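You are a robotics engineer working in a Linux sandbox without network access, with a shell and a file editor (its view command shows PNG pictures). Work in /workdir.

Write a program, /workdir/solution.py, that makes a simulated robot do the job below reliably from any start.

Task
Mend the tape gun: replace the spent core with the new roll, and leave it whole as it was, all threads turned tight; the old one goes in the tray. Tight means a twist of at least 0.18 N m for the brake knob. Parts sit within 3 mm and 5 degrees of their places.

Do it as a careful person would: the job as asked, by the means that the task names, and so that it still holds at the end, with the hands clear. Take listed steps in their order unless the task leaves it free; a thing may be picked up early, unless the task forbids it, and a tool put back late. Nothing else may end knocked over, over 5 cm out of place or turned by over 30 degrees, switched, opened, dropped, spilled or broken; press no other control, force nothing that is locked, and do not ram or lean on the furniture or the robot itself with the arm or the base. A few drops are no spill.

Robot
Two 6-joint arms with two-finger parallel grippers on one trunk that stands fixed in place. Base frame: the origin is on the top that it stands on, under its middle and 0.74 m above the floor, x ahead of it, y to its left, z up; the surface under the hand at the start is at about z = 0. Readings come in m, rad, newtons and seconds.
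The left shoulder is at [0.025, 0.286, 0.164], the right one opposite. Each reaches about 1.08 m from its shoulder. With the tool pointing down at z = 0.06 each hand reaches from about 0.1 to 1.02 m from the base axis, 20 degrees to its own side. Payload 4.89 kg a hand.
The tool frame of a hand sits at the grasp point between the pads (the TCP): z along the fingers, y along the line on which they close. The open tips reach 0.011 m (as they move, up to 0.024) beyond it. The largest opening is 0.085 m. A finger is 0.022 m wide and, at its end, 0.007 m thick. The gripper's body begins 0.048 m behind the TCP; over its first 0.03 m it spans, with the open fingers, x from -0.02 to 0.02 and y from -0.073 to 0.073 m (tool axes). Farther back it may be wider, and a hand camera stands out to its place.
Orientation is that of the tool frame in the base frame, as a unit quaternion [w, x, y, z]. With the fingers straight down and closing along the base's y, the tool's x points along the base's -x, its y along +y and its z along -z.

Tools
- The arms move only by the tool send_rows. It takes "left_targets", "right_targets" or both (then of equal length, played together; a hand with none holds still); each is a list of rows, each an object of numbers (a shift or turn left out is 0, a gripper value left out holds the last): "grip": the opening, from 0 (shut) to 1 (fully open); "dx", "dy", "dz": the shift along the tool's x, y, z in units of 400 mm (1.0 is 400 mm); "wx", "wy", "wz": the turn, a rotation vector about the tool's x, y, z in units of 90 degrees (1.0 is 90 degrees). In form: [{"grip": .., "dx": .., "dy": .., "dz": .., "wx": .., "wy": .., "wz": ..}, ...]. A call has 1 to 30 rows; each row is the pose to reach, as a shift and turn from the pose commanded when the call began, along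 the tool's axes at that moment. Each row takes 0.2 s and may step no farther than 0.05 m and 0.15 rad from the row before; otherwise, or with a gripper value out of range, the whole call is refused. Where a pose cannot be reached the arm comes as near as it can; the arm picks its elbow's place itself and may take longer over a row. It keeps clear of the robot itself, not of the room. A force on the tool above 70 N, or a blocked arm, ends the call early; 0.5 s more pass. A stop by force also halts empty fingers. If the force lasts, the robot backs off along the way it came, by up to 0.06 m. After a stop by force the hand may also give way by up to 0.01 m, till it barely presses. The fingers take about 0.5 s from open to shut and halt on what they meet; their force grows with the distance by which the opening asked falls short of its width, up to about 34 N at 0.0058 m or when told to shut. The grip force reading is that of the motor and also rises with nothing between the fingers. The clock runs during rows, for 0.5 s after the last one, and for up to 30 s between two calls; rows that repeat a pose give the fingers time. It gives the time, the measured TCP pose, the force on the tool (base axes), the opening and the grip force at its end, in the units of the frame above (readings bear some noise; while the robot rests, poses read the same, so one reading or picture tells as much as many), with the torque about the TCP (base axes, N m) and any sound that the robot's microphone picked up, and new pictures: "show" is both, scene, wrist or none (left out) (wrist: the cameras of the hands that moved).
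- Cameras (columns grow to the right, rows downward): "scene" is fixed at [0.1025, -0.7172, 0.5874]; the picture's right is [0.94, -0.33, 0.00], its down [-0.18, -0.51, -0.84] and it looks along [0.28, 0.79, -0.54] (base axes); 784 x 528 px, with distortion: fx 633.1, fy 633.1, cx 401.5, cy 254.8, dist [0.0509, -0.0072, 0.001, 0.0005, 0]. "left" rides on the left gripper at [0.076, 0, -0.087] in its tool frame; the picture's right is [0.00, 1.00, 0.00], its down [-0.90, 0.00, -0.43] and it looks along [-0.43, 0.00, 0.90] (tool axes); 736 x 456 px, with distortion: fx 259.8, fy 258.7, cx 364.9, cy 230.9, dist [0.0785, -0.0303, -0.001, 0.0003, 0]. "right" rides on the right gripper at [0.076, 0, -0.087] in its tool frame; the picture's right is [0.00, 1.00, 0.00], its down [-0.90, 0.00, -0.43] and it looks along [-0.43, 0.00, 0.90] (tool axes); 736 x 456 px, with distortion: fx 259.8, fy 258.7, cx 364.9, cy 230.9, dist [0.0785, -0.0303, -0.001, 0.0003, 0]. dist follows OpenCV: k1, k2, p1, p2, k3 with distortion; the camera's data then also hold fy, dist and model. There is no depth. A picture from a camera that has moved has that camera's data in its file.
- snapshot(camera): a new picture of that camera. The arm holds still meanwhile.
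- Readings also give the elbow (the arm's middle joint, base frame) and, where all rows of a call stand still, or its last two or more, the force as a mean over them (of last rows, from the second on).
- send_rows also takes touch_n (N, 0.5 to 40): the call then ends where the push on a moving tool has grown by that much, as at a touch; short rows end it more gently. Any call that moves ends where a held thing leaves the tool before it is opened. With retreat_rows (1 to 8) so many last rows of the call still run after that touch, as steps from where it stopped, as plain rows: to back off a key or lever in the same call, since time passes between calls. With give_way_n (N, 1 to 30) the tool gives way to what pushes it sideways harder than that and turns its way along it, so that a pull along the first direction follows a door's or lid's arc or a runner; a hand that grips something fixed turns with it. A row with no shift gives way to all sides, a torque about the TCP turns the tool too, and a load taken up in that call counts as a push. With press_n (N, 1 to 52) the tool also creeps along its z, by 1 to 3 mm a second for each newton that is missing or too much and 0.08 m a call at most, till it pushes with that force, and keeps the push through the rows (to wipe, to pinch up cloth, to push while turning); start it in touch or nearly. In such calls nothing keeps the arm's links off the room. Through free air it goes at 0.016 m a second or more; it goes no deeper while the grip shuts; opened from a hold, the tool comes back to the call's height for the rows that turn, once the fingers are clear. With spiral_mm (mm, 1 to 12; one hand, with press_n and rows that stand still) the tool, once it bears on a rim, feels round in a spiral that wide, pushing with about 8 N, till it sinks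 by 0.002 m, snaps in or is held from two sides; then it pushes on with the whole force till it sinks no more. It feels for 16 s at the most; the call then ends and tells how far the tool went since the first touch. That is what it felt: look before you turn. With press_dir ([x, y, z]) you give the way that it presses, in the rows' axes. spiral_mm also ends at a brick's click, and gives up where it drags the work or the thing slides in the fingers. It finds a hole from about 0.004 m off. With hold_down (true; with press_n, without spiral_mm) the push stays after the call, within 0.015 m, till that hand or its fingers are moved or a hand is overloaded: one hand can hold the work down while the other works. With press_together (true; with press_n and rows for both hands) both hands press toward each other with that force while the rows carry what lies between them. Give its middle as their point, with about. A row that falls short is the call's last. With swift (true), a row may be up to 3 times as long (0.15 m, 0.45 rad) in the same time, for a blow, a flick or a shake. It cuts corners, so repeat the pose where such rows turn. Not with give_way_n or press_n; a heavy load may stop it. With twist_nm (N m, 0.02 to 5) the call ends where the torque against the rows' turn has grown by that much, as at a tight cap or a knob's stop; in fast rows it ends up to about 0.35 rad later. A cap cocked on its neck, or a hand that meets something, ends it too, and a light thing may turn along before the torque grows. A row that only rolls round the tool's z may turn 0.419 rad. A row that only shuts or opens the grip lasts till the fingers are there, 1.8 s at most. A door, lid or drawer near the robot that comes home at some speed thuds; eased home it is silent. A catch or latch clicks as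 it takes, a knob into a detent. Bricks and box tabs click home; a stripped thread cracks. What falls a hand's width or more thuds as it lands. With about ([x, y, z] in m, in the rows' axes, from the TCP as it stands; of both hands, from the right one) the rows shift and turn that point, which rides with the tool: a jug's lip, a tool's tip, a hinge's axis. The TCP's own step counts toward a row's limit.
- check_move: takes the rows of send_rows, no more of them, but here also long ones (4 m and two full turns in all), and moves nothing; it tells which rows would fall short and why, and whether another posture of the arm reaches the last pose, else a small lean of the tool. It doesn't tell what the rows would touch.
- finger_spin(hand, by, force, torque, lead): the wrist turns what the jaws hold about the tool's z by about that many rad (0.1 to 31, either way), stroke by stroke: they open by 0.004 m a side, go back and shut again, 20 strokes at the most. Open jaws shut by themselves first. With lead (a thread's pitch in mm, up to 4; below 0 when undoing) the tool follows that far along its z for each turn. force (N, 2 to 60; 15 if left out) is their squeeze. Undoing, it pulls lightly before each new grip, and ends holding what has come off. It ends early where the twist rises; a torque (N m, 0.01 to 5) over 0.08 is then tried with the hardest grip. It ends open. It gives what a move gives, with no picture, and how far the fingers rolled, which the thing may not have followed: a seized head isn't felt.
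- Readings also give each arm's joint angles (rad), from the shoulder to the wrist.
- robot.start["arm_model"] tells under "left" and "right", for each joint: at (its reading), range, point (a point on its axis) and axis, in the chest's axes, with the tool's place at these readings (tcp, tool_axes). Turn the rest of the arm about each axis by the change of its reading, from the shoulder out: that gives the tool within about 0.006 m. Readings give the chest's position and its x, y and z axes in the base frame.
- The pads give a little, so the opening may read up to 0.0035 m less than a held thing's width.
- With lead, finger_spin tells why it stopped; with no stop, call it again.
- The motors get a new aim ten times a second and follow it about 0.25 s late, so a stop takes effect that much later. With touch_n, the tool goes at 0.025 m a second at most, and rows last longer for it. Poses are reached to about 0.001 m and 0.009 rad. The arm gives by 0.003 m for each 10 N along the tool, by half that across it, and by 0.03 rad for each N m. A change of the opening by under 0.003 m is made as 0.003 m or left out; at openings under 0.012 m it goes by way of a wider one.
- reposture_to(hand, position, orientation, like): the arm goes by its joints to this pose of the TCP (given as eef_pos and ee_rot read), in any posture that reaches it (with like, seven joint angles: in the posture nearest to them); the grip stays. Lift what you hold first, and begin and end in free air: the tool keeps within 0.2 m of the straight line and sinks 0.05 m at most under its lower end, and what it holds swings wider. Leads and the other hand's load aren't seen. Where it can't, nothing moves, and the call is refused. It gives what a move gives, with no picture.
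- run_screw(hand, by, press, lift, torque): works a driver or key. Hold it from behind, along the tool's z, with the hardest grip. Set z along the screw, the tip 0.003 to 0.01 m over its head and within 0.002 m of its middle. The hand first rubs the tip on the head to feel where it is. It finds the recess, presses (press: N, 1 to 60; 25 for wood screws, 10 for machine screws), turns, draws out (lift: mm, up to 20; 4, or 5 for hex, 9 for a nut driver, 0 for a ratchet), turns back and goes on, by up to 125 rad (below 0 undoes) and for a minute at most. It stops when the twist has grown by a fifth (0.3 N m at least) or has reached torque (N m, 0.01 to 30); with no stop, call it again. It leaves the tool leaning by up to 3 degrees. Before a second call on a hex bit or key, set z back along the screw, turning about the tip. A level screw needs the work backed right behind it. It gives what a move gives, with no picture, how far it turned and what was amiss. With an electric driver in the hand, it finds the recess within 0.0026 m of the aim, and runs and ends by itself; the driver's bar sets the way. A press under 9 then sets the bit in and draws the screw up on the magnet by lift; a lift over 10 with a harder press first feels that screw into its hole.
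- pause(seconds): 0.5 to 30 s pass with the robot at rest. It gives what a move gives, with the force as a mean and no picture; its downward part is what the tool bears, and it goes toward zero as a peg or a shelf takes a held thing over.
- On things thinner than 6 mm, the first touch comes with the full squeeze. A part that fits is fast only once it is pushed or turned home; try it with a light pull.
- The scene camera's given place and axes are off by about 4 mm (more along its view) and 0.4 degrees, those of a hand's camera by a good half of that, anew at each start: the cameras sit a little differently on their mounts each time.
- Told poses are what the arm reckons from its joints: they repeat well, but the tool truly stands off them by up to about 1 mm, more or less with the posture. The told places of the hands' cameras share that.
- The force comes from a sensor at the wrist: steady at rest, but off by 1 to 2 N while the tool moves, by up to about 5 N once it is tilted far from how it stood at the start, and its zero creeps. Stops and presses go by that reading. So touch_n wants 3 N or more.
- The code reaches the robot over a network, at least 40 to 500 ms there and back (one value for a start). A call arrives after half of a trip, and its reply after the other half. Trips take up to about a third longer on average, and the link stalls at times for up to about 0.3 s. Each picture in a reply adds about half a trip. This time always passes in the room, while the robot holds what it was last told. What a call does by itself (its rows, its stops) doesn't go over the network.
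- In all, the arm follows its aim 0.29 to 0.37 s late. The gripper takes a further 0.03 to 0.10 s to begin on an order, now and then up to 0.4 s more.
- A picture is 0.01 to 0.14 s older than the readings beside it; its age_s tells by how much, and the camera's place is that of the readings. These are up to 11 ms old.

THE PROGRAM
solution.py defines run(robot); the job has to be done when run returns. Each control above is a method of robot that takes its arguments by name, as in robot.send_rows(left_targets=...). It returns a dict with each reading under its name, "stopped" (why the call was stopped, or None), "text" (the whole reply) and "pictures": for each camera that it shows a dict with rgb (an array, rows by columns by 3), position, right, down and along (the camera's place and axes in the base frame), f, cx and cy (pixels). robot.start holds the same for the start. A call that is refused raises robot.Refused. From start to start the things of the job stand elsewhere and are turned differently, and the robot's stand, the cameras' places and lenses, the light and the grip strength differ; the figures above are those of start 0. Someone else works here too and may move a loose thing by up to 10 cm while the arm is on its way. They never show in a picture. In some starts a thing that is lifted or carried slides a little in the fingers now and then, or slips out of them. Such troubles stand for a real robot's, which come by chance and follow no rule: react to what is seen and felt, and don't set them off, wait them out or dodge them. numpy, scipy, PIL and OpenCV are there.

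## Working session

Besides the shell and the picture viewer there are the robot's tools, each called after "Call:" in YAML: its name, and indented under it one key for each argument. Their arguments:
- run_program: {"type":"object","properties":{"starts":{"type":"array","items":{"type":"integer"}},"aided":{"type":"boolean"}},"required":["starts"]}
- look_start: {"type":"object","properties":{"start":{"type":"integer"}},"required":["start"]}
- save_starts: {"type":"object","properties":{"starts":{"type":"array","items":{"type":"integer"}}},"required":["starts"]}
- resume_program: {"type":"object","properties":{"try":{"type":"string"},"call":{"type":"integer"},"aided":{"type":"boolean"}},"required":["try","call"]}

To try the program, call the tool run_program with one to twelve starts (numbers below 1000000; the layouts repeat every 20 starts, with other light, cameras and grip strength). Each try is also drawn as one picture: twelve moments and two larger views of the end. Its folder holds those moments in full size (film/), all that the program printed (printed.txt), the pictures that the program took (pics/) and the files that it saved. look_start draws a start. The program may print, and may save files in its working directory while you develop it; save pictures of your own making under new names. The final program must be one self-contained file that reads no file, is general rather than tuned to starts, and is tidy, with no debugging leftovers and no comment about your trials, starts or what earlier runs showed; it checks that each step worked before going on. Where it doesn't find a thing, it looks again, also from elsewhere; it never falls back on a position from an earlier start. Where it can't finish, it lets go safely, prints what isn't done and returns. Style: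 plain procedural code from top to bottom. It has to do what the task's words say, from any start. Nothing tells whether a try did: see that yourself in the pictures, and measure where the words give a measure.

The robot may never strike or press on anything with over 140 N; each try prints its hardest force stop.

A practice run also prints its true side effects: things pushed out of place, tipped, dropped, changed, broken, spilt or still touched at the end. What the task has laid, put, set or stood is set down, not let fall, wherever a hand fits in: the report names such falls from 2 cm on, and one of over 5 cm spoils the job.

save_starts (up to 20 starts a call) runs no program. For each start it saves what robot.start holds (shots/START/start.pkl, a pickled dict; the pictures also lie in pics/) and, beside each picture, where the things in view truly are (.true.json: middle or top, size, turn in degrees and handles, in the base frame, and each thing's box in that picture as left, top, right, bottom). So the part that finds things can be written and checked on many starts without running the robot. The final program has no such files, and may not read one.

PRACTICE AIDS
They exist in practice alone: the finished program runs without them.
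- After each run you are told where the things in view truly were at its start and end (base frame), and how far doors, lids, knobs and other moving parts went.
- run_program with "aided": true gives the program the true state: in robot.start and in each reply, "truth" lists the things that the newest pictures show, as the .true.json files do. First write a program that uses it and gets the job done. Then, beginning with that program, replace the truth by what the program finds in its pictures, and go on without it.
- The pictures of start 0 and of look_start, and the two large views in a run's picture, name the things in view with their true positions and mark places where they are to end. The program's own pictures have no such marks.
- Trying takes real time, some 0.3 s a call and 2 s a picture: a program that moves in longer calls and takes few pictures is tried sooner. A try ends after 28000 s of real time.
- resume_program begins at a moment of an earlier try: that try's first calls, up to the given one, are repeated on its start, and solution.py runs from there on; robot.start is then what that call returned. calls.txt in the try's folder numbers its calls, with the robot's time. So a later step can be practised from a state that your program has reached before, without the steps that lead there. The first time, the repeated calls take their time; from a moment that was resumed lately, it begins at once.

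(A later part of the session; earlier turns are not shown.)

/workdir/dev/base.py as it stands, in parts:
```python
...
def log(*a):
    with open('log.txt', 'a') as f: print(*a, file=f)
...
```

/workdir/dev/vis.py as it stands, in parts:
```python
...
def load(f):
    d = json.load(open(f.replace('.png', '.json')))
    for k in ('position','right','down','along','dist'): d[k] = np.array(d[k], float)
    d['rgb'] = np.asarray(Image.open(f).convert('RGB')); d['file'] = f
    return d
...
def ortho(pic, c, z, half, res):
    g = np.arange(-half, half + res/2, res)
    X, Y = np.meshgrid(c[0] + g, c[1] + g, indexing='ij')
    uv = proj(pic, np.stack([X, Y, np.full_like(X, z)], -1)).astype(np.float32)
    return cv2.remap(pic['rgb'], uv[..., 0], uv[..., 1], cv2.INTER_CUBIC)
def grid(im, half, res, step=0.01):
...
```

View /workdir/pics/a.png

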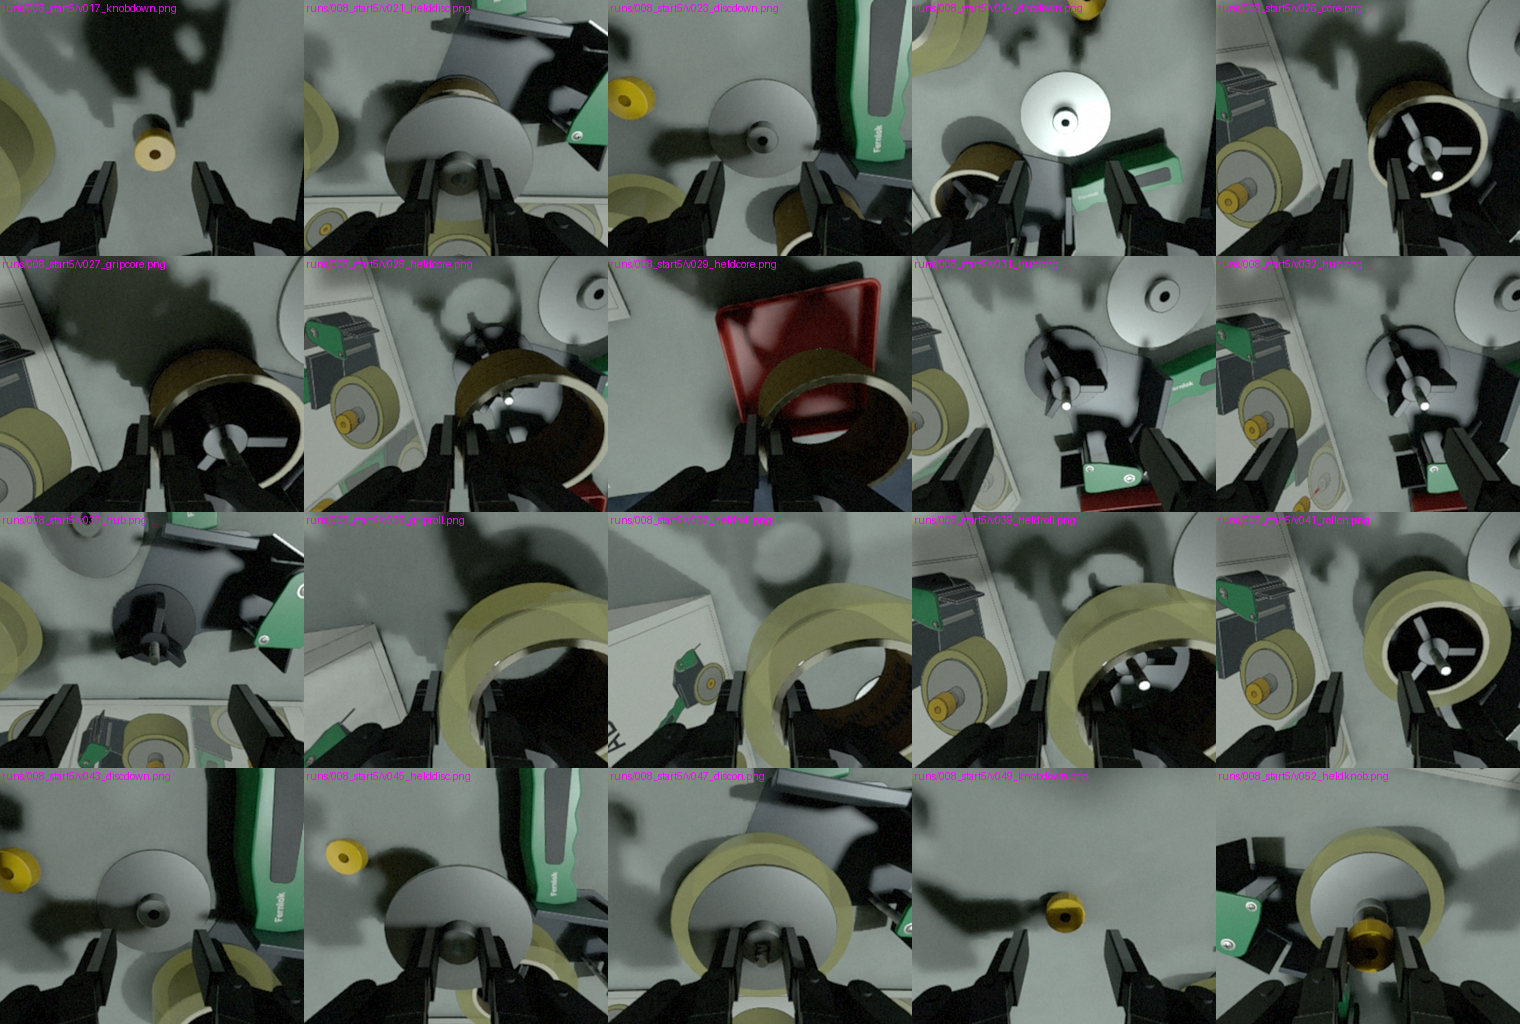

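```bash
cd /workdir; cat > dev/per.py <<'EOF'
import numpy as np, cv2
from scipy.spatial.transform import Rotation as Rot
UP = np.array([0., 0., 1.])
mount = np.zeros(6)
# rims: (radius, height above the middle, facing end, side: +1 outer, -1 inner, 0 marking)
def both(r, h, side): return [(r, h, 1, side), (r, -h, -1, side)]
PARTS = {
    'knob': dict(half=0.009, radius=0.015, rims=both(0.0148, 0.009, 1) + both(0.004, 0.009, -1)),
    'disc': dict(half=0.0075, radius=0.047, rims=[(0.047, -0.0045, 1, 0), (0.047, -0.0075, -1, 1), (0.0128, 0.0075, 1, 1), (0.0045, 0.0075, 1, -1), (0.0045, -0.0075, -1, -1)]),
    'core': dict(half=0.024, radius=0.0425, rims=both(0.0425, 0.024, 1) + both(0.038, 0.024, -1)),
    'roll': dict(half=0.024, radius=0.058, rims=both(0.058, 0.024, 1) + both(0.0425, 0.024, 0) + both(0.038, 0.024, -1)),
}
def prepare(pic):
    v = dict(pic)
    img = np.log(cv2.GaussianBlur(pic['rgb'].astype(np.float32), (0, 0), 0.9) + 30)
    gx, gy = cv2.Sobel(img, -1, 1, 0) / 8, cv2.Sobel(img, -1, 0, 1) / 8
    v['gx'], v['gy'] = gx, gy
    power = (gx * gx + gy * gy).sum(2)
    v['noise'] = max(float(np.sqrt(np.median(power))), 0.003)
    v['grain'] = np.dstack([(gx * gx - gy * gy).sum(2), (2 * gx * gy).sum(2)]) / (power + (3 * v['noise']) ** 2)[..., None]
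    return v
def camera(v, m=None):
    m = mount if m is None else m
    A = np.array([v['right'], v['down'], v['along']])
    return v['position'] + m[:3] @ A, Rot.from_rotvec(m[3:]).as_matrix() @ A
def project(v, P, m=None):
    C, A = camera(v, m)
    q = (P - C) @ A.T
    d = np.maximum(q[..., 2], 1e-3)
    x, y = np.clip(q[..., 0] / d, -1.7, 1.7), np.clip(q[..., 1] / d, -1.2, 1.2)
    k1, k2, p1, p2, k3 = v['dist']; r2 = x * x + y * y
    s = 1 + r2 * (k1 + r2 * (k2 + r2 * k3))
    return np.stack([v['f'] * (x * s + 2 * p1 * x * y + p2 * (r2 + 2 * x * x)) + v['cx'], v['fy'] * (y * s + p1 * (r2 + 2 * y * y) + 2 * p2 * x * y) + v['cy']], -1)
def sample(img, uv):
    flat = uv.reshape(-1, 2).astype(np.float32)
    n = len(flat); pad = -n % 1000
    flat = np.vstack([flat, np.zeros((pad, 2), np.float32)]).reshape(-1, 1000, 2)
    out = cv2.remap(img, flat, None, cv2.INTER_LINEAR)
    return out.reshape(n + pad, -1)[:n].reshape(*uv.shape[:-1], -1)
def tip(width):
    return np.sqrt(0.057 ** 2 - (width / 2 - 0.005) ** 2) - 0.0325
def unhidden(v, P):
    C, _ = camera(v)
    tool, tcp = np.array(v['tool']), np.array(v['tcp'])
    o, d = (C - tcp) @ tool, (P - C) @ tool
    w, t = v['width'] / 2, tip(v['width'])
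    free = np.ones(P.shape[:-1], bool)
    for s in (1, -1):
        for lo, hi in (([-0.0125, w - 0.0015, t - 0.04], [0.0125, w + 0.009, t + 0.001]), ([-0.02, w - 0.0015, -0.07], [0.02, w + 0.03, t - 0.03]), ([-0.04, 0, -0.1], [0.04, 0.075, -0.046])):
            a, b = (np.array(lo) * [1, s, 1] - o) / (d + 1e-9), (np.array(hi) * [1, s, 1] - o) / (d + 1e-9)
            free &= np.minimum(a, b).max(-1) > np.minimum(np.maximum(a, b).min(-1), 1)
    return free
def frame(axis):
    turn = np.cross(UP, axis); s = np.linalg.norm(turn)
    if s < 1e-9: return np.eye(3) if axis[2] > 0 else np.diag([1., -1, -1])
    return Rot.from_rotvec(turn / s * np.arctan2(s, axis[2])).as_matrix()
def outline(part, c, R, eye, gap=0.003):
    e = (eye - c) @ R
    P, T = [], []
    for r, h, end, side in PARTS[part]['rims']:
        a = np.linspace(0, 2 * np.pi, int(np.clip(2 * np.pi * r / gap, 0.05 / gap, 0.22 / gap)), endpoint=False)
        n = np.stack([np.cos(a), np.sin(a), 0 * a], 1)
        p = n * r + [0, 0, h]
        look = e - p; look /= np.linalg.norm(look, axis=1)[:, None]
        seen = (look[:, 2] * end > 0.1) | ((side > 0) & ((look * n).sum(1) > 0.1))
        P.append(p[seen]); T.append(np.cross(UP, n[seen]))
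    for a, b in PARTS[part].get('lines', []):
        a, b = np.array(a), np.array(b); k = max(2, int(np.linalg.norm(b - a) / gap))
        P.append(np.linspace(a, b, k)); T.append(np.tile((b - a) / np.linalg.norm(b - a), (k, 1)))
    return np.vstack(P), np.vstack(T)
def normals(v, P, T):
    uv = project(v, P); t = project(v, P + T * 1e-3) - uv
    t /= np.linalg.norm(t, axis=-1, keepdims=True) + 1e-9
    return uv, np.stack([-t[..., 1], t[..., 0]], -1)
def agreement(v, P, T, grain=None):
    uv, n = normals(v, P, T)
    g = sample(v['grain'] if grain is None else grain, uv)
    ok = unhidden(v, P) & (uv > 1).all(-1) & (uv < np.array(v['rgb'].shape[1::-1]) - 2).all(-1)
    s = g[..., 0] * (n[..., 0] ** 2 - n[..., 1] ** 2) + g[..., 1] * 2 * n[..., 0] * n[..., 1]
    return (s * ok).sum(-1), ok.sum(-1)
def score(views, part, C, R, gap=0.005, blur=0):
    C = np.atleast_2d(C); tot = seen = allp = 0
    for v in views:
        P, T = outline(part, C.mean(0), R, camera(v)[0], gap)
        g = cv2.GaussianBlur(v['grain'], (0, 0), blur) if blur else None
        s, k = agreement(v, C[:, None] + P @ R.T, T @ R.T, g)
        tot, seen, allp = tot + s, seen + k, allp + len(P)
    return tot / np.maximum(seen, 0.5 * allp)
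def around(c, reach, step, dz=(0,)):
    g = np.arange(-reach, reach + step / 2, step)
    return c + np.stack(np.meshgrid(g, g, np.array(dz, float)), -1).reshape(-1, 3)
def match(v, part, c, R, reach):
    P, T = outline(part, c, R, camera(v)[0])
    W = c + P @ R.T
    uv, n = normals(v, W, T @ R.T)
    off = np.arange(-reach - 0.5, reach + 0.51, 0.25)
    at = uv[:, None] + off[:, None] * n[:, None]
    gx, gy = sample(v['gx'], at), sample(v['gy'], at)
    nx, ny = n[:, None, None, 0], n[:, None, None, 1]
    s = np.linalg.norm(gx * nx + gy * ny, axis=2); across = np.linalg.norm(gy * nx - gx * ny, axis=2)
    s = cv2.GaussianBlur(s, (5, 1), 1.0)
    peak = np.zeros_like(s, bool); peak[:, 1:-1] = (s[:, 1:-1] >= s[:, :-2]) & (s[:, 1:-1] > s[:, 2:])
    merit = peak * (across < 0.6 * s) * s / (s + 3 * v['noise']) * np.exp(-0.5 * (off / reach) ** 2)
    k = merit.argmax(1); i = np.arange(len(k))
    w = (merit[i, k] > 0) * s[i, k] ** 2 / (s[i, k] ** 2 + (3 * v['noise']) ** 2) * unhidden(v, W)
    w = w * ((uv > 4).all(-1) & (uv < np.array(v['rgb'].shape[1::-1]) - 5).all(-1))
    return P, at[i, k], n, w
def solve(views, found, c, R, spread, x, scale):
    def misfit(x):
        Rx = Rot.from_rotvec(x[3:6]).as_matrix() @ R
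        return np.concatenate([((project(v, c + x[:3] + P @ Rx.T, x[6:] if len(x) > 6 else None) - uv) * n).sum(1) for v, (P, uv, n, w) in zip(views, found)])
    w0 = np.concatenate([f[3] for f in found])
    for s in (3 * scale, 1.5 * scale, scale, scale):
        r = misfit(x)
        J = np.stack([(misfit(x + 1e-5 * e) - r) / 1e-5 for e in np.eye(len(x))], 1)
        w = w0 / (1 + (r / s) ** 2) ** 2
        x = x - np.linalg.solve(J.T @ (J * w[:, None]) + np.diag(spread ** -2.), J.T @ (w * r) + x * spread ** -2.)
    return x, misfit(x), w0
def fit(views, part, c, R=np.eye(3), spread=(0.01, 0.01, 1e-5, 1e-5, 1e-5, 1e-5)):
    x = np.zeros(6); spread = np.array(spread)
    for reach in (3, 2, 1.5):
        Rx = Rot.from_rotvec(x[3:]).as_matrix() @ R
        found = [match(v, part, c + x[:3], Rx, reach) for v in views]
        x, r, w = solve(views, found, c, R, spread, x, reach / 2)
    c, R = c + x[:3], Rot.from_rotvec(x[3:]).as_matrix() @ R
    return c, R, float(score(views, part, c, R, 0.003)[0])
def locate(views, part, guess, reach, R=np.eye(3), spread=(0.01, 0.01, 1e-5, 1e-5, 1e-5, 1e-5)):
    C = around(guess, reach, 0.001)
    return fit(views, part, C[score(views, part, C, R).argmax()], R, spread)
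def calibrate(views, part, guess):
    global mount
    mount = np.zeros(6)
    first = [locate([v], part, guess, 0.012, spread=(0.01, 0.01, 0.003, 0.01, 0.01, 1e-5)) for v in views]
    found = [match(v, part, c, R, 1.5) for v, (c, R, q) in zip(views, first)]
    c = np.r_[np.mean([f[0][:2] for f in first], 0), guess[2]]
    spread = np.array([0.01, 0.01, 1e-5, 1e-5, 1e-5, 1e-5] + [0.002] * 3 + [0.0015] * 3)
    x = np.zeros(12)
    for scale in (6, 1.5): x, r, w = solve(views, found, c, np.eye(3), spread, x, scale)
    for k in range(2):
        mount = x[6:]
        found = [match(v, part, c + x[:3], np.eye(3), 1.5) for v in views]
        x, r, w = solve(views, found, c, np.eye(3), spread, x, 0.75)
    mount = x[6:]
    return c + x[:3], float(score(views, part, c + x[:3], np.eye(3), 0.003)[0]), np.sqrt((w*r*r).sum()/w.sum())
EOF
cat > dev/t1.py <<'EOF'
import per, vis, glob, sys, time, numpy as np
from per import *
np.set_printoptions(precision=2, suppress=True, linewidth=160)
NAME={'knob':'brake knob','disc':'keeper disc','core':'spent core','roll':'new roll','gun':'green tape gun','tray':'tray'}
def V(d, pat): return [prepare(vis.load(f)) for f in sorted(glob.glob(f'{d}/{pat}.png'))]
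def tru(v, p):
    for t in v['truth']:
        if t['name']==NAME[p]: return np.array(t['centre'])
PARTS['top']=dict(rims=[(0.0148,0.096,1,1),(0.004,0.096,1,-1),(0.047,0.0665,1,0)])
if __name__=='__main__':
  for d in sorted(glob.glob('../runs/00[78]_*')):
    t0=time.time()
    vr=V(d,'v00[3-7]_roll'); vk=V(d,'v0??_knob')
    g=tru(vr[-1],'roll')
    c,q,rms=calibrate(vr,'roll',g); m1=per.mount.copy()
    k=tru(vk[0],'knob')*[1,1,0]
    ks=np.array([locate([v],'top',k,0.004)[0][:2]-k[:2] for v in vk])*1000
    print(d[-11:],'roll',(c-g)[:2]*1000,f'q{q:.2f} rms{rms:.2f}',m1*1000,'top by roll',ks.ravel())
    c,q,rms=calibrate(vk,'top',k)
    print(' '*11,'top ',(c-k)[:2]*1000,f'q{q:.2f} rms{rms:.2f}',per.mount*1000, f'{time.time()-t0:.1f}s')
EOF
cd dev; python3 t1.py
```

```text
/007_start1 roll [0.64 1.4 ] q0.45 rms0.49 [ 1.47  2.21 -2.51  1.06  0.89  0.5 ] top by roll [-0.43  1.06 -0.31  1.14 -0.86  0.83 -0.34  0.94]
            top  [-0.59  1.03] q0.79 rms0.66 [ 1.46  2.36 -2.94  0.62  0.04  0.09] 1.4s
007_start12 roll [0.15 0.8 ] q0.80 rms0.44 [-2.97 -0.39  0.15  1.8   0.85  0.26] top by roll [-0.05  0.63 -0.25  0.95 -0.15  0.7  -0.14  0.86]
            top  [-0.16  0.77] q0.81 rms0.66 [-3.04 -0.14  0.28  0.18  0.32  0.01] 1.3s
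/007_start2 roll [0.41 0.26] q0.91 rms0.40 [ 1.79 -1.24 -3.53 -0.43 -0.28 -0.05] top by roll [ 0.31  0.08  0.2   0.78  0.56 -0.02  0.47  0.19]
            top  [0.39 0.2 ] q0.84 rms0.64 [ 1.74 -1.46 -3.17  0.09 -0.27 -0.05] 1.2s
/007_start9 roll [1.01 0.02] q0.90 rms0.37 [-0.08  0.25 -2.27  2.12 -0.22 -0.11] top by roll [0.69 0.1  0.94 0.75 0.99 0.48 1.05 0.11]
            top  [0.93 0.32] q0.87 rms0.57 [-0.17  0.37 -1.96  0.17 -0.04 -0.03] 1.1s
008_start12 roll [0.13 0.7 ] q0.80 rms0.45 [-2.91 -0.26  0.2   1.37  1.15  0.41] top by roll [-0.18  0.6   0.07  1.08 -0.07  0.88 -0.06  0.87]
            top  [-0.1   0.82] q0.80 rms0.68 [-3.02 -0.12  0.37 -0.11  0.38  0.05] 1.1s
008_start13 roll [ 0.48 -0.12] q0.87 rms0.39 [ 2.68  2.41 -1.33  3.59 -0.07  0.11] top by roll [ 0.43 -0.36  0.64  0.06  0.46 -0.3   0.81 -0.34]
            top  [ 0.55 -0.29] q0.83 rms0.58 [ 2.64  2.82 -1.21  0.57  0.02  0.13] 1.2s
008_start16 roll [0.3  0.69] q0.90 rms0.49 [ 0.12  0.61 -0.29  1.56 -0.79 -0.38] top by roll [0.22 0.62 0.12 1.22 0.21 0.6  0.03 0.54]
            top  [0.06 0.75] q0.83 rms0.61 [ 0.37  0.7   0.16 -0.31  0.14  0.08] 1.1s
/008_start5 roll [-0.33 -0.7 ] q0.90 rms0.46 [-1.64 -1.35  0.28  4.04 -0.71 -0.45] top by roll [-0.59 -0.59 -0.2  -0.23 -0.32 -1.03 -0.14 -1.01]
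            top  [-0.37 -0.79] q0.81 rms0.67 [-1.31 -0.99  0.51  0.8   0.29  0.08] 1.1s
/008_start7 roll [ 0.36 -0.79] q0.91 rms0.42 [-0.48 -1.97 -0.33  1.44 -0.39 -0.21] top by roll [ 0.16 -0.88  0.46 -0.72  0.11 -0.94  0.32 -0.78]
            top  [ 0.18 -0.84] q0.86 rms0.59 [-0.28 -1.75 -0.63  0.    0.25  0.1 ] 1.1s
/008_start9 roll [1.04 0.14] q0.90 rms0.35 [-0.21  0.31 -2.17  1.6  -0.66 -0.29] top by roll [0.73 0.26 1.01 0.53 0.89 0.34 0.9  0.07]
            top  [0.89 0.25] q0.86 rms0.59 [-0.08  0.42 -2.08  0.08 -0.05 -0.03] 1.2s
```

```bash
cd /workdir/dev; cat > t2.py <<'EOF'
from t1 import *
import matplotlib
EOF
python3 -c "import matplotlib" 2>&1; cat > t2.py <<'EOF'
from t1 import *
from PIL import Image
rs=np.arange(0.002,0.062,0.0002); zs=np.arange(0.1,0.005,-0.0004)
def rz(views,c):
    a=np.linspace(0,2*np.pi,48,endpoint=False); n=np.stack([np.cos(a),np.sin(a),0*a],1)
    P=c*[1,1,0]+rs[None,:,None,None]*n+zs[:,None,None,None]*UP
    tot=0
    for v in views:
        uv,nn=normals(v,P,np.cross(UP,n))
        s=np.linalg.norm(sample(v['gx'],uv)*nn[...,:1]+sample(v['gy'],uv)*nn[...,1:],axis=-1)
        tot=tot+(s/(s+0.05)*unhidden(v,P)).mean(-1)
    return tot/len(views)
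acc={}
for d in ['../runs/008_start5','../runs/008_start9','../runs/008_start12','../runs/008_start16']:
    vk=V(d,'v0??_knob'); k=tru(vk[0],'knob')*[1,1,0]
    c,q,rms=calibrate(vk,'top',k)
    acc['top']=acc.get('top',0)+rz(vk,c)
    vs=V(d,'v00[4-7]_roll'); c2,_,q=locate(vs,'roll',tru(vs[0],'roll'),0.003); acc['roll']=acc.get('roll',0)+rz(vs,c2)
    vs=V(d,'v02[34]_discdown'); c2,_,q=locate(vs,'disc',tru(vs[0],'disc')*[1,1,0]+[0,0,0.0165],0.003); acc['disc']=acc.get('disc',0)+rz(vs,c2)
    vs=V(d,'v02[56]_core'); c2,_,q=locate(vs,'core',tru(vs[0],'core'),0.003); acc['core']=acc.get('core',0)+rz(vs,c2)
    vs=V(d,'v03[123]_hub'); acc['hub']=acc.get('hub',0)+rz(vs,c2)
from scipy.ndimage import maximum_filter
for k,m in acc.items():
    m=m/4; pk=np.argwhere((m==maximum_filter(m,size=(15,9)))&(m>0.55*m.max()))
    pk=sorted(pk,key=lambda p:-m[tuple(p)])[:9]
    print(k,' '.join(f'(r{rs[j]*1000:.1f} z{zs[i]*1000:.1f} {m[i,j]:.2f})' for i,j in pk))
ims=[]
for v,z in ((vs[0],0.058),(vs[2],0.058)):
    v2=dict(v); C,A=camera(v); v2['position']=C; v2['right'],v2['down'],v2['along']=A
    ims.append(vis.grid((255*(vis.ortho(v2,c2,z,0.07,0.00025)/255.)**0.7).astype('uint8'),0.07,0.00025))
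Image.fromarray(np.hstack(ims)).save('../pics/a.png')
EOF
python3 t2.py
```

```text
Traceback (most recent call last):
  File "<string>", line 1, in <module>
    import matplotlib
ModuleNotFoundError: No module named 'matplotlib'
top (r4.0 z96.8 0.84) (r47.2 z66.0 0.81) (r2.6 z93.2 0.79) (r15.0 z96.0 0.79) (r14.2 z80.0 0.64) (r14.2 z71.2 0.61) (r4.8 z58.4 0.59) (r2.0 z66.4 0.57) (r3.4 z42.4 0.56)
roll (r38.0 z56.4 0.90) (r42.6 z56.8 0.77) (r41.6 z50.4 0.74) (r36.8 z48.0 0.58) (r34.8 z17.2 0.58) (r58.0 z56.0 0.58) (r39.8 z41.6 0.56) (r30.0 z69.2 0.54) (r31.2 z24.0 0.54)
disc (r4.0 z24.8 0.90) (r46.4 z13.2 0.74) (r2.0 z15.2 0.71) (r13.2 z24.4 0.65) (r11.4 z7.2 0.65) (r11.6 z23.2 0.64) (r6.8 z33.6 0.53) (r3.8 z39.6 0.51)
core (r13.0 z61.6 0.82) (r3.6 z62.0 0.78) (r38.0 z62.4 0.74) (r4.4 z70.0 0.74) (r3.8 z78.4 0.72) (r2.0 z34.0 0.70) (r2.0 z38.4 0.70) (r5.0 z45.2 0.67) (r3.0 z50.4 0.66)
hub (r3.0 z92.0 0.79) (r3.6 z62.0 0.72) (r4.2 z74.0 0.71) (r12.8 z62.0 0.71) (r44.4 z16.4 0.64) (r45.8 z12.0 0.64) (r2.0 z31.6 0.62) (r6.0 z43.6 0.61) (r14.6 z70.4 0.58)
```

View /workdir/pics/a.png

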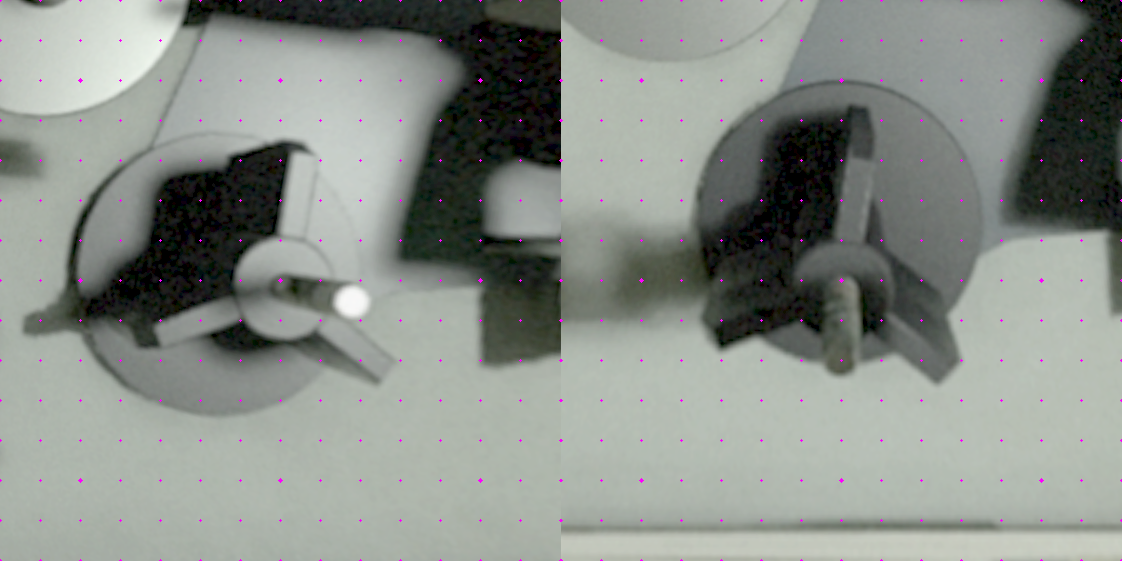

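```bash
cd /workdir/dev; python3 - <<'EOF'
s=open('per.py').read()
s=s.replace("both(0.0148, 0.009, 1)","both(0.0149, 0.009, 1)").replace("(0.0128, 0.0075, 1, 1), (0.0045, 0.0075, 1, -1), (0.0045, -0.0075, -1, -1)","(0.013, 0.0075, 1, 1), (0.0042, 0.0075, 1, -1), (0.0042, -0.0075, -1, -1)")
open('per.py','w').write(s)
s=open('t1.py').read().replace("(0.0148,0.096,1,1),(0.004,0.096,1,-1),(0.047,0.0665,1,0)","(0.0149,0.096,1,1),(0.004,0.096,1,-1),(0.047,0.0663,1,0)")
open('t1.py','w').write(s)
EOF
cat > t3.py <<'EOF'
from t1 import *
np.set_printoptions(precision=1, suppress=True, linewidth=160)
for d in ['../runs/008_start5','../runs/008_start7','../runs/008_start9','../runs/008_start12','../runs/008_start16']:
    vk=V(d,'v0??_knob'); k=tru(vk[0],'knob')*[1,1,0]
    c,q,rms=calibrate(vk,'top',k); off=c-k
    print(d)
    for part in ('knob','disc','roll'):
        out=[]
        for v in V(d,f'v0??_grip{part}')+V(d,f'v0??_held{part}'):
            g=tru(v,part)+off; tool=np.array(v['tool']); tl=[t['tilt'] for t in v['truth'] if t['name']==NAME[part]][0]
            c,R,q=locate([v],part,g,0.003,spread=(0.003,0.003,0.003,0.05,0.05,1e-5))
            out.append((v['file'][-17:-14],f"{(c-g)@tool*1000} tl{np.degrees(R[:,2]@tool)[:2]}/{tl} q{q:.2f}"))
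        print(' ',part,' | '.join(b for a,b in sorted(out)))
EOF
python3 t3.py | sed -E 's/ +/ /g; s/\[ /[/g; s/ \]/]/g'
```

```text
../runs/008_start5
 knob [-4.8 -0. 3.9] tl[2.7 -0.2]/0 q0.80 | [-1. 0.4 -0.2] tl[3.8 -0.]/0 q0.66 | [-3.4 0.5 3.] tl[0.1 -0.7]/1 q0.61 | [-3.9 -0.1 2.3] tl[2.4 -0.9]/0 q0.47
 disc [-0.8 -0.3 1.5] tl[-1.6 -1.1]/0 q0.70 | [-0.9 0.1 1.5] tl[-1.1 -0.5]/0 q0.74 | [-0.1 -0.3 0.3] tl[0.1 -0.1]/0 q0.68 | [-0.3 -0.8 0.8] tl[-1.3 -0.8]/0 q0.75 | [-1. -0.4 0.7] tl[-1.4 -0.5]/0 q0.69
 roll [0.1 0.5 -0.5] tl[-0.6 0.5]/0 q0.73 | [-0.4 0.6 -0.4] tl[-0.7 0.4]/0 q0.73 | [-0.5 -0. -0.5] tl[-0.2 0.3]/0 q0.81 | [-0.7 0.1 -0.8] tl[-0. 0.3]/0 q0.75
../runs/008_start7
 knob [-3.8 0.3 3.5] tl[2.4 -0.2]/0 q0.82 | [-0. 0.4 -1.3] tl[3.8 0.2]/0 q0.80 | [-2.3 0.1 0.8] tl[6.4 0.4]/0 q0.72 | [-4.1 0.4 3.1] tl[0.7 -0.8]/0 q0.63
 disc [-0.3 -0.3 1.2] tl[-0.8 -0.7]/0 q0.77 | [-0.8 -0. 1.5] tl[-1.2 -0.3]/0 q0.71 | [-0.2 -0.1 0.] tl[-1.7 -1.1]/0 q0.73 | [-0.2 -0.2 1.1] tl[-2.6 -0.7]/0 q0.82 | [-0.7 0.5 0.9] tl[-1.9 -0.5]/0 q0.67
 roll [0.3 0. -0.5] tl[-0.1 0.4]/0 q0.78 | [-0.3 0.6 -0.1] tl[-0.4 0.2]/0 q0.82 | [-0.5 0.6 0.] tl[-0.2 0.6]/0 q0.78 | [-0.8 -0.2 -0.5] tl[-0. 0.1]/0 q0.85
../runs/008_start9
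 knob [-3.9 0.4 3.7] tl[2.2 -0.2]/0 q0.81 | [-0.3 -0.5 -0.9] tl[4.4 -0.1]/0 q0.84 | [-2.9 0.7 2.5] tl[1. 0.2]/0 q0.72 | [-3.1 -0.5 2.3] tl[2.8 -0.]/0 q0.59
 disc [-0.2 -0.1 -1.] tl[-0.5 -1.9]/0 q0.71 | [-0.9 -0.4 -0.9] tl[0.9 -1.7]/0 q0.63 | [-0.1 0.1 1.6] tl[-1.4 -0.1]/0 q0.63 | [-0.6 -0.9 -0.5] tl[-1.3 -1.6]/0 q0.70 | [-1.2 0.1 1.] tl[3.2 -0.3]/0 q0.73
 roll [-0.5 0.5 -0.] tl[-0.1 0.1]/0 q0.74 | [-0.7 0.7 0.1] tl[0.3 0.2]/0 q0.72 | [0. 0.6 0.6] tl[0.3 -0.5]/0 q0.75 | [0.3 0.2 0.1] tl[0.5 -0.1]/0 q0.79
../runs/008_start12
 knob [-4. 0.2 3.8] tl[2.8 -0.2]/0 q0.80 | [0.1 0.4 -1.4] tl[2.2 -0.7]/0 q0.54 | [0.9 -0.2 -2.3] tl[1.3 -1.6]/0 q0.69 | [-1.9 0.7 1.7] tl[1.2 -0.7]/0 q0.50
 disc [-0.1 -0.2 -2.2] tl[0.6 -2.2]/0 q0.55 | [-0.2 -0.2 1.5] tl[-1.4 -1.4]/0 q0.59 | [-0.3 -0.2 -0.9] tl[2.9 0.7]/0 q0.74 | [-0.7 -0.6 1.5] tl[-3.4 0.1]/0 q0.62 | [-0.8 -0.3 1.] tl[0.5 -0.1]/0 q0.61
 roll [0.1 -0. -0.4] tl[0.1 -0.1]/0 q0.74 | [-0.1 0.5 -0.5] tl[0.1 -0.1]/0 q0.71 | [-0.2 -0.8 -0.4] tl[0.3 0.2]/0 q0.66 | [-0.6 -0.5 -0.2] tl[0.1 0.3]/0 q0.67
../runs/008_start16
 knob [-4.2 -0.3 2.8] tl[3.1 -0.2]/0 q0.79 | [-0.3 0.4 -0.8] tl[3.9 0.4]/1 q0.77
 disc [-0.1 -0.1 0.6] tl[0.2 -1.4]/0 q0.66 | [-0.3 0.1 1.4] tl[-0.3 0.]/0 q0.74 | [0.3 0.1 -1.5] tl[3. 0.6]/0 q0.77 | [-0. -0. 0.6] tl[0.1 -0.4]/0 q0.64 | [-0.9 -0.3 1.] tl[-1. -2.5]/0 q0.60
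 roll [-0.1 0.3 0.] tl[-0.6 0.4]/0 q0.77 | [-0.1 0.5 0.8] tl[-0.8 0.5]/0 q0.70 | [-0.1 0.6 1.] tl[-1. 0.2]/0 q0.66 | [-0.2 -0. 0.] tl[-1. 0.2]/0 q0.66
```

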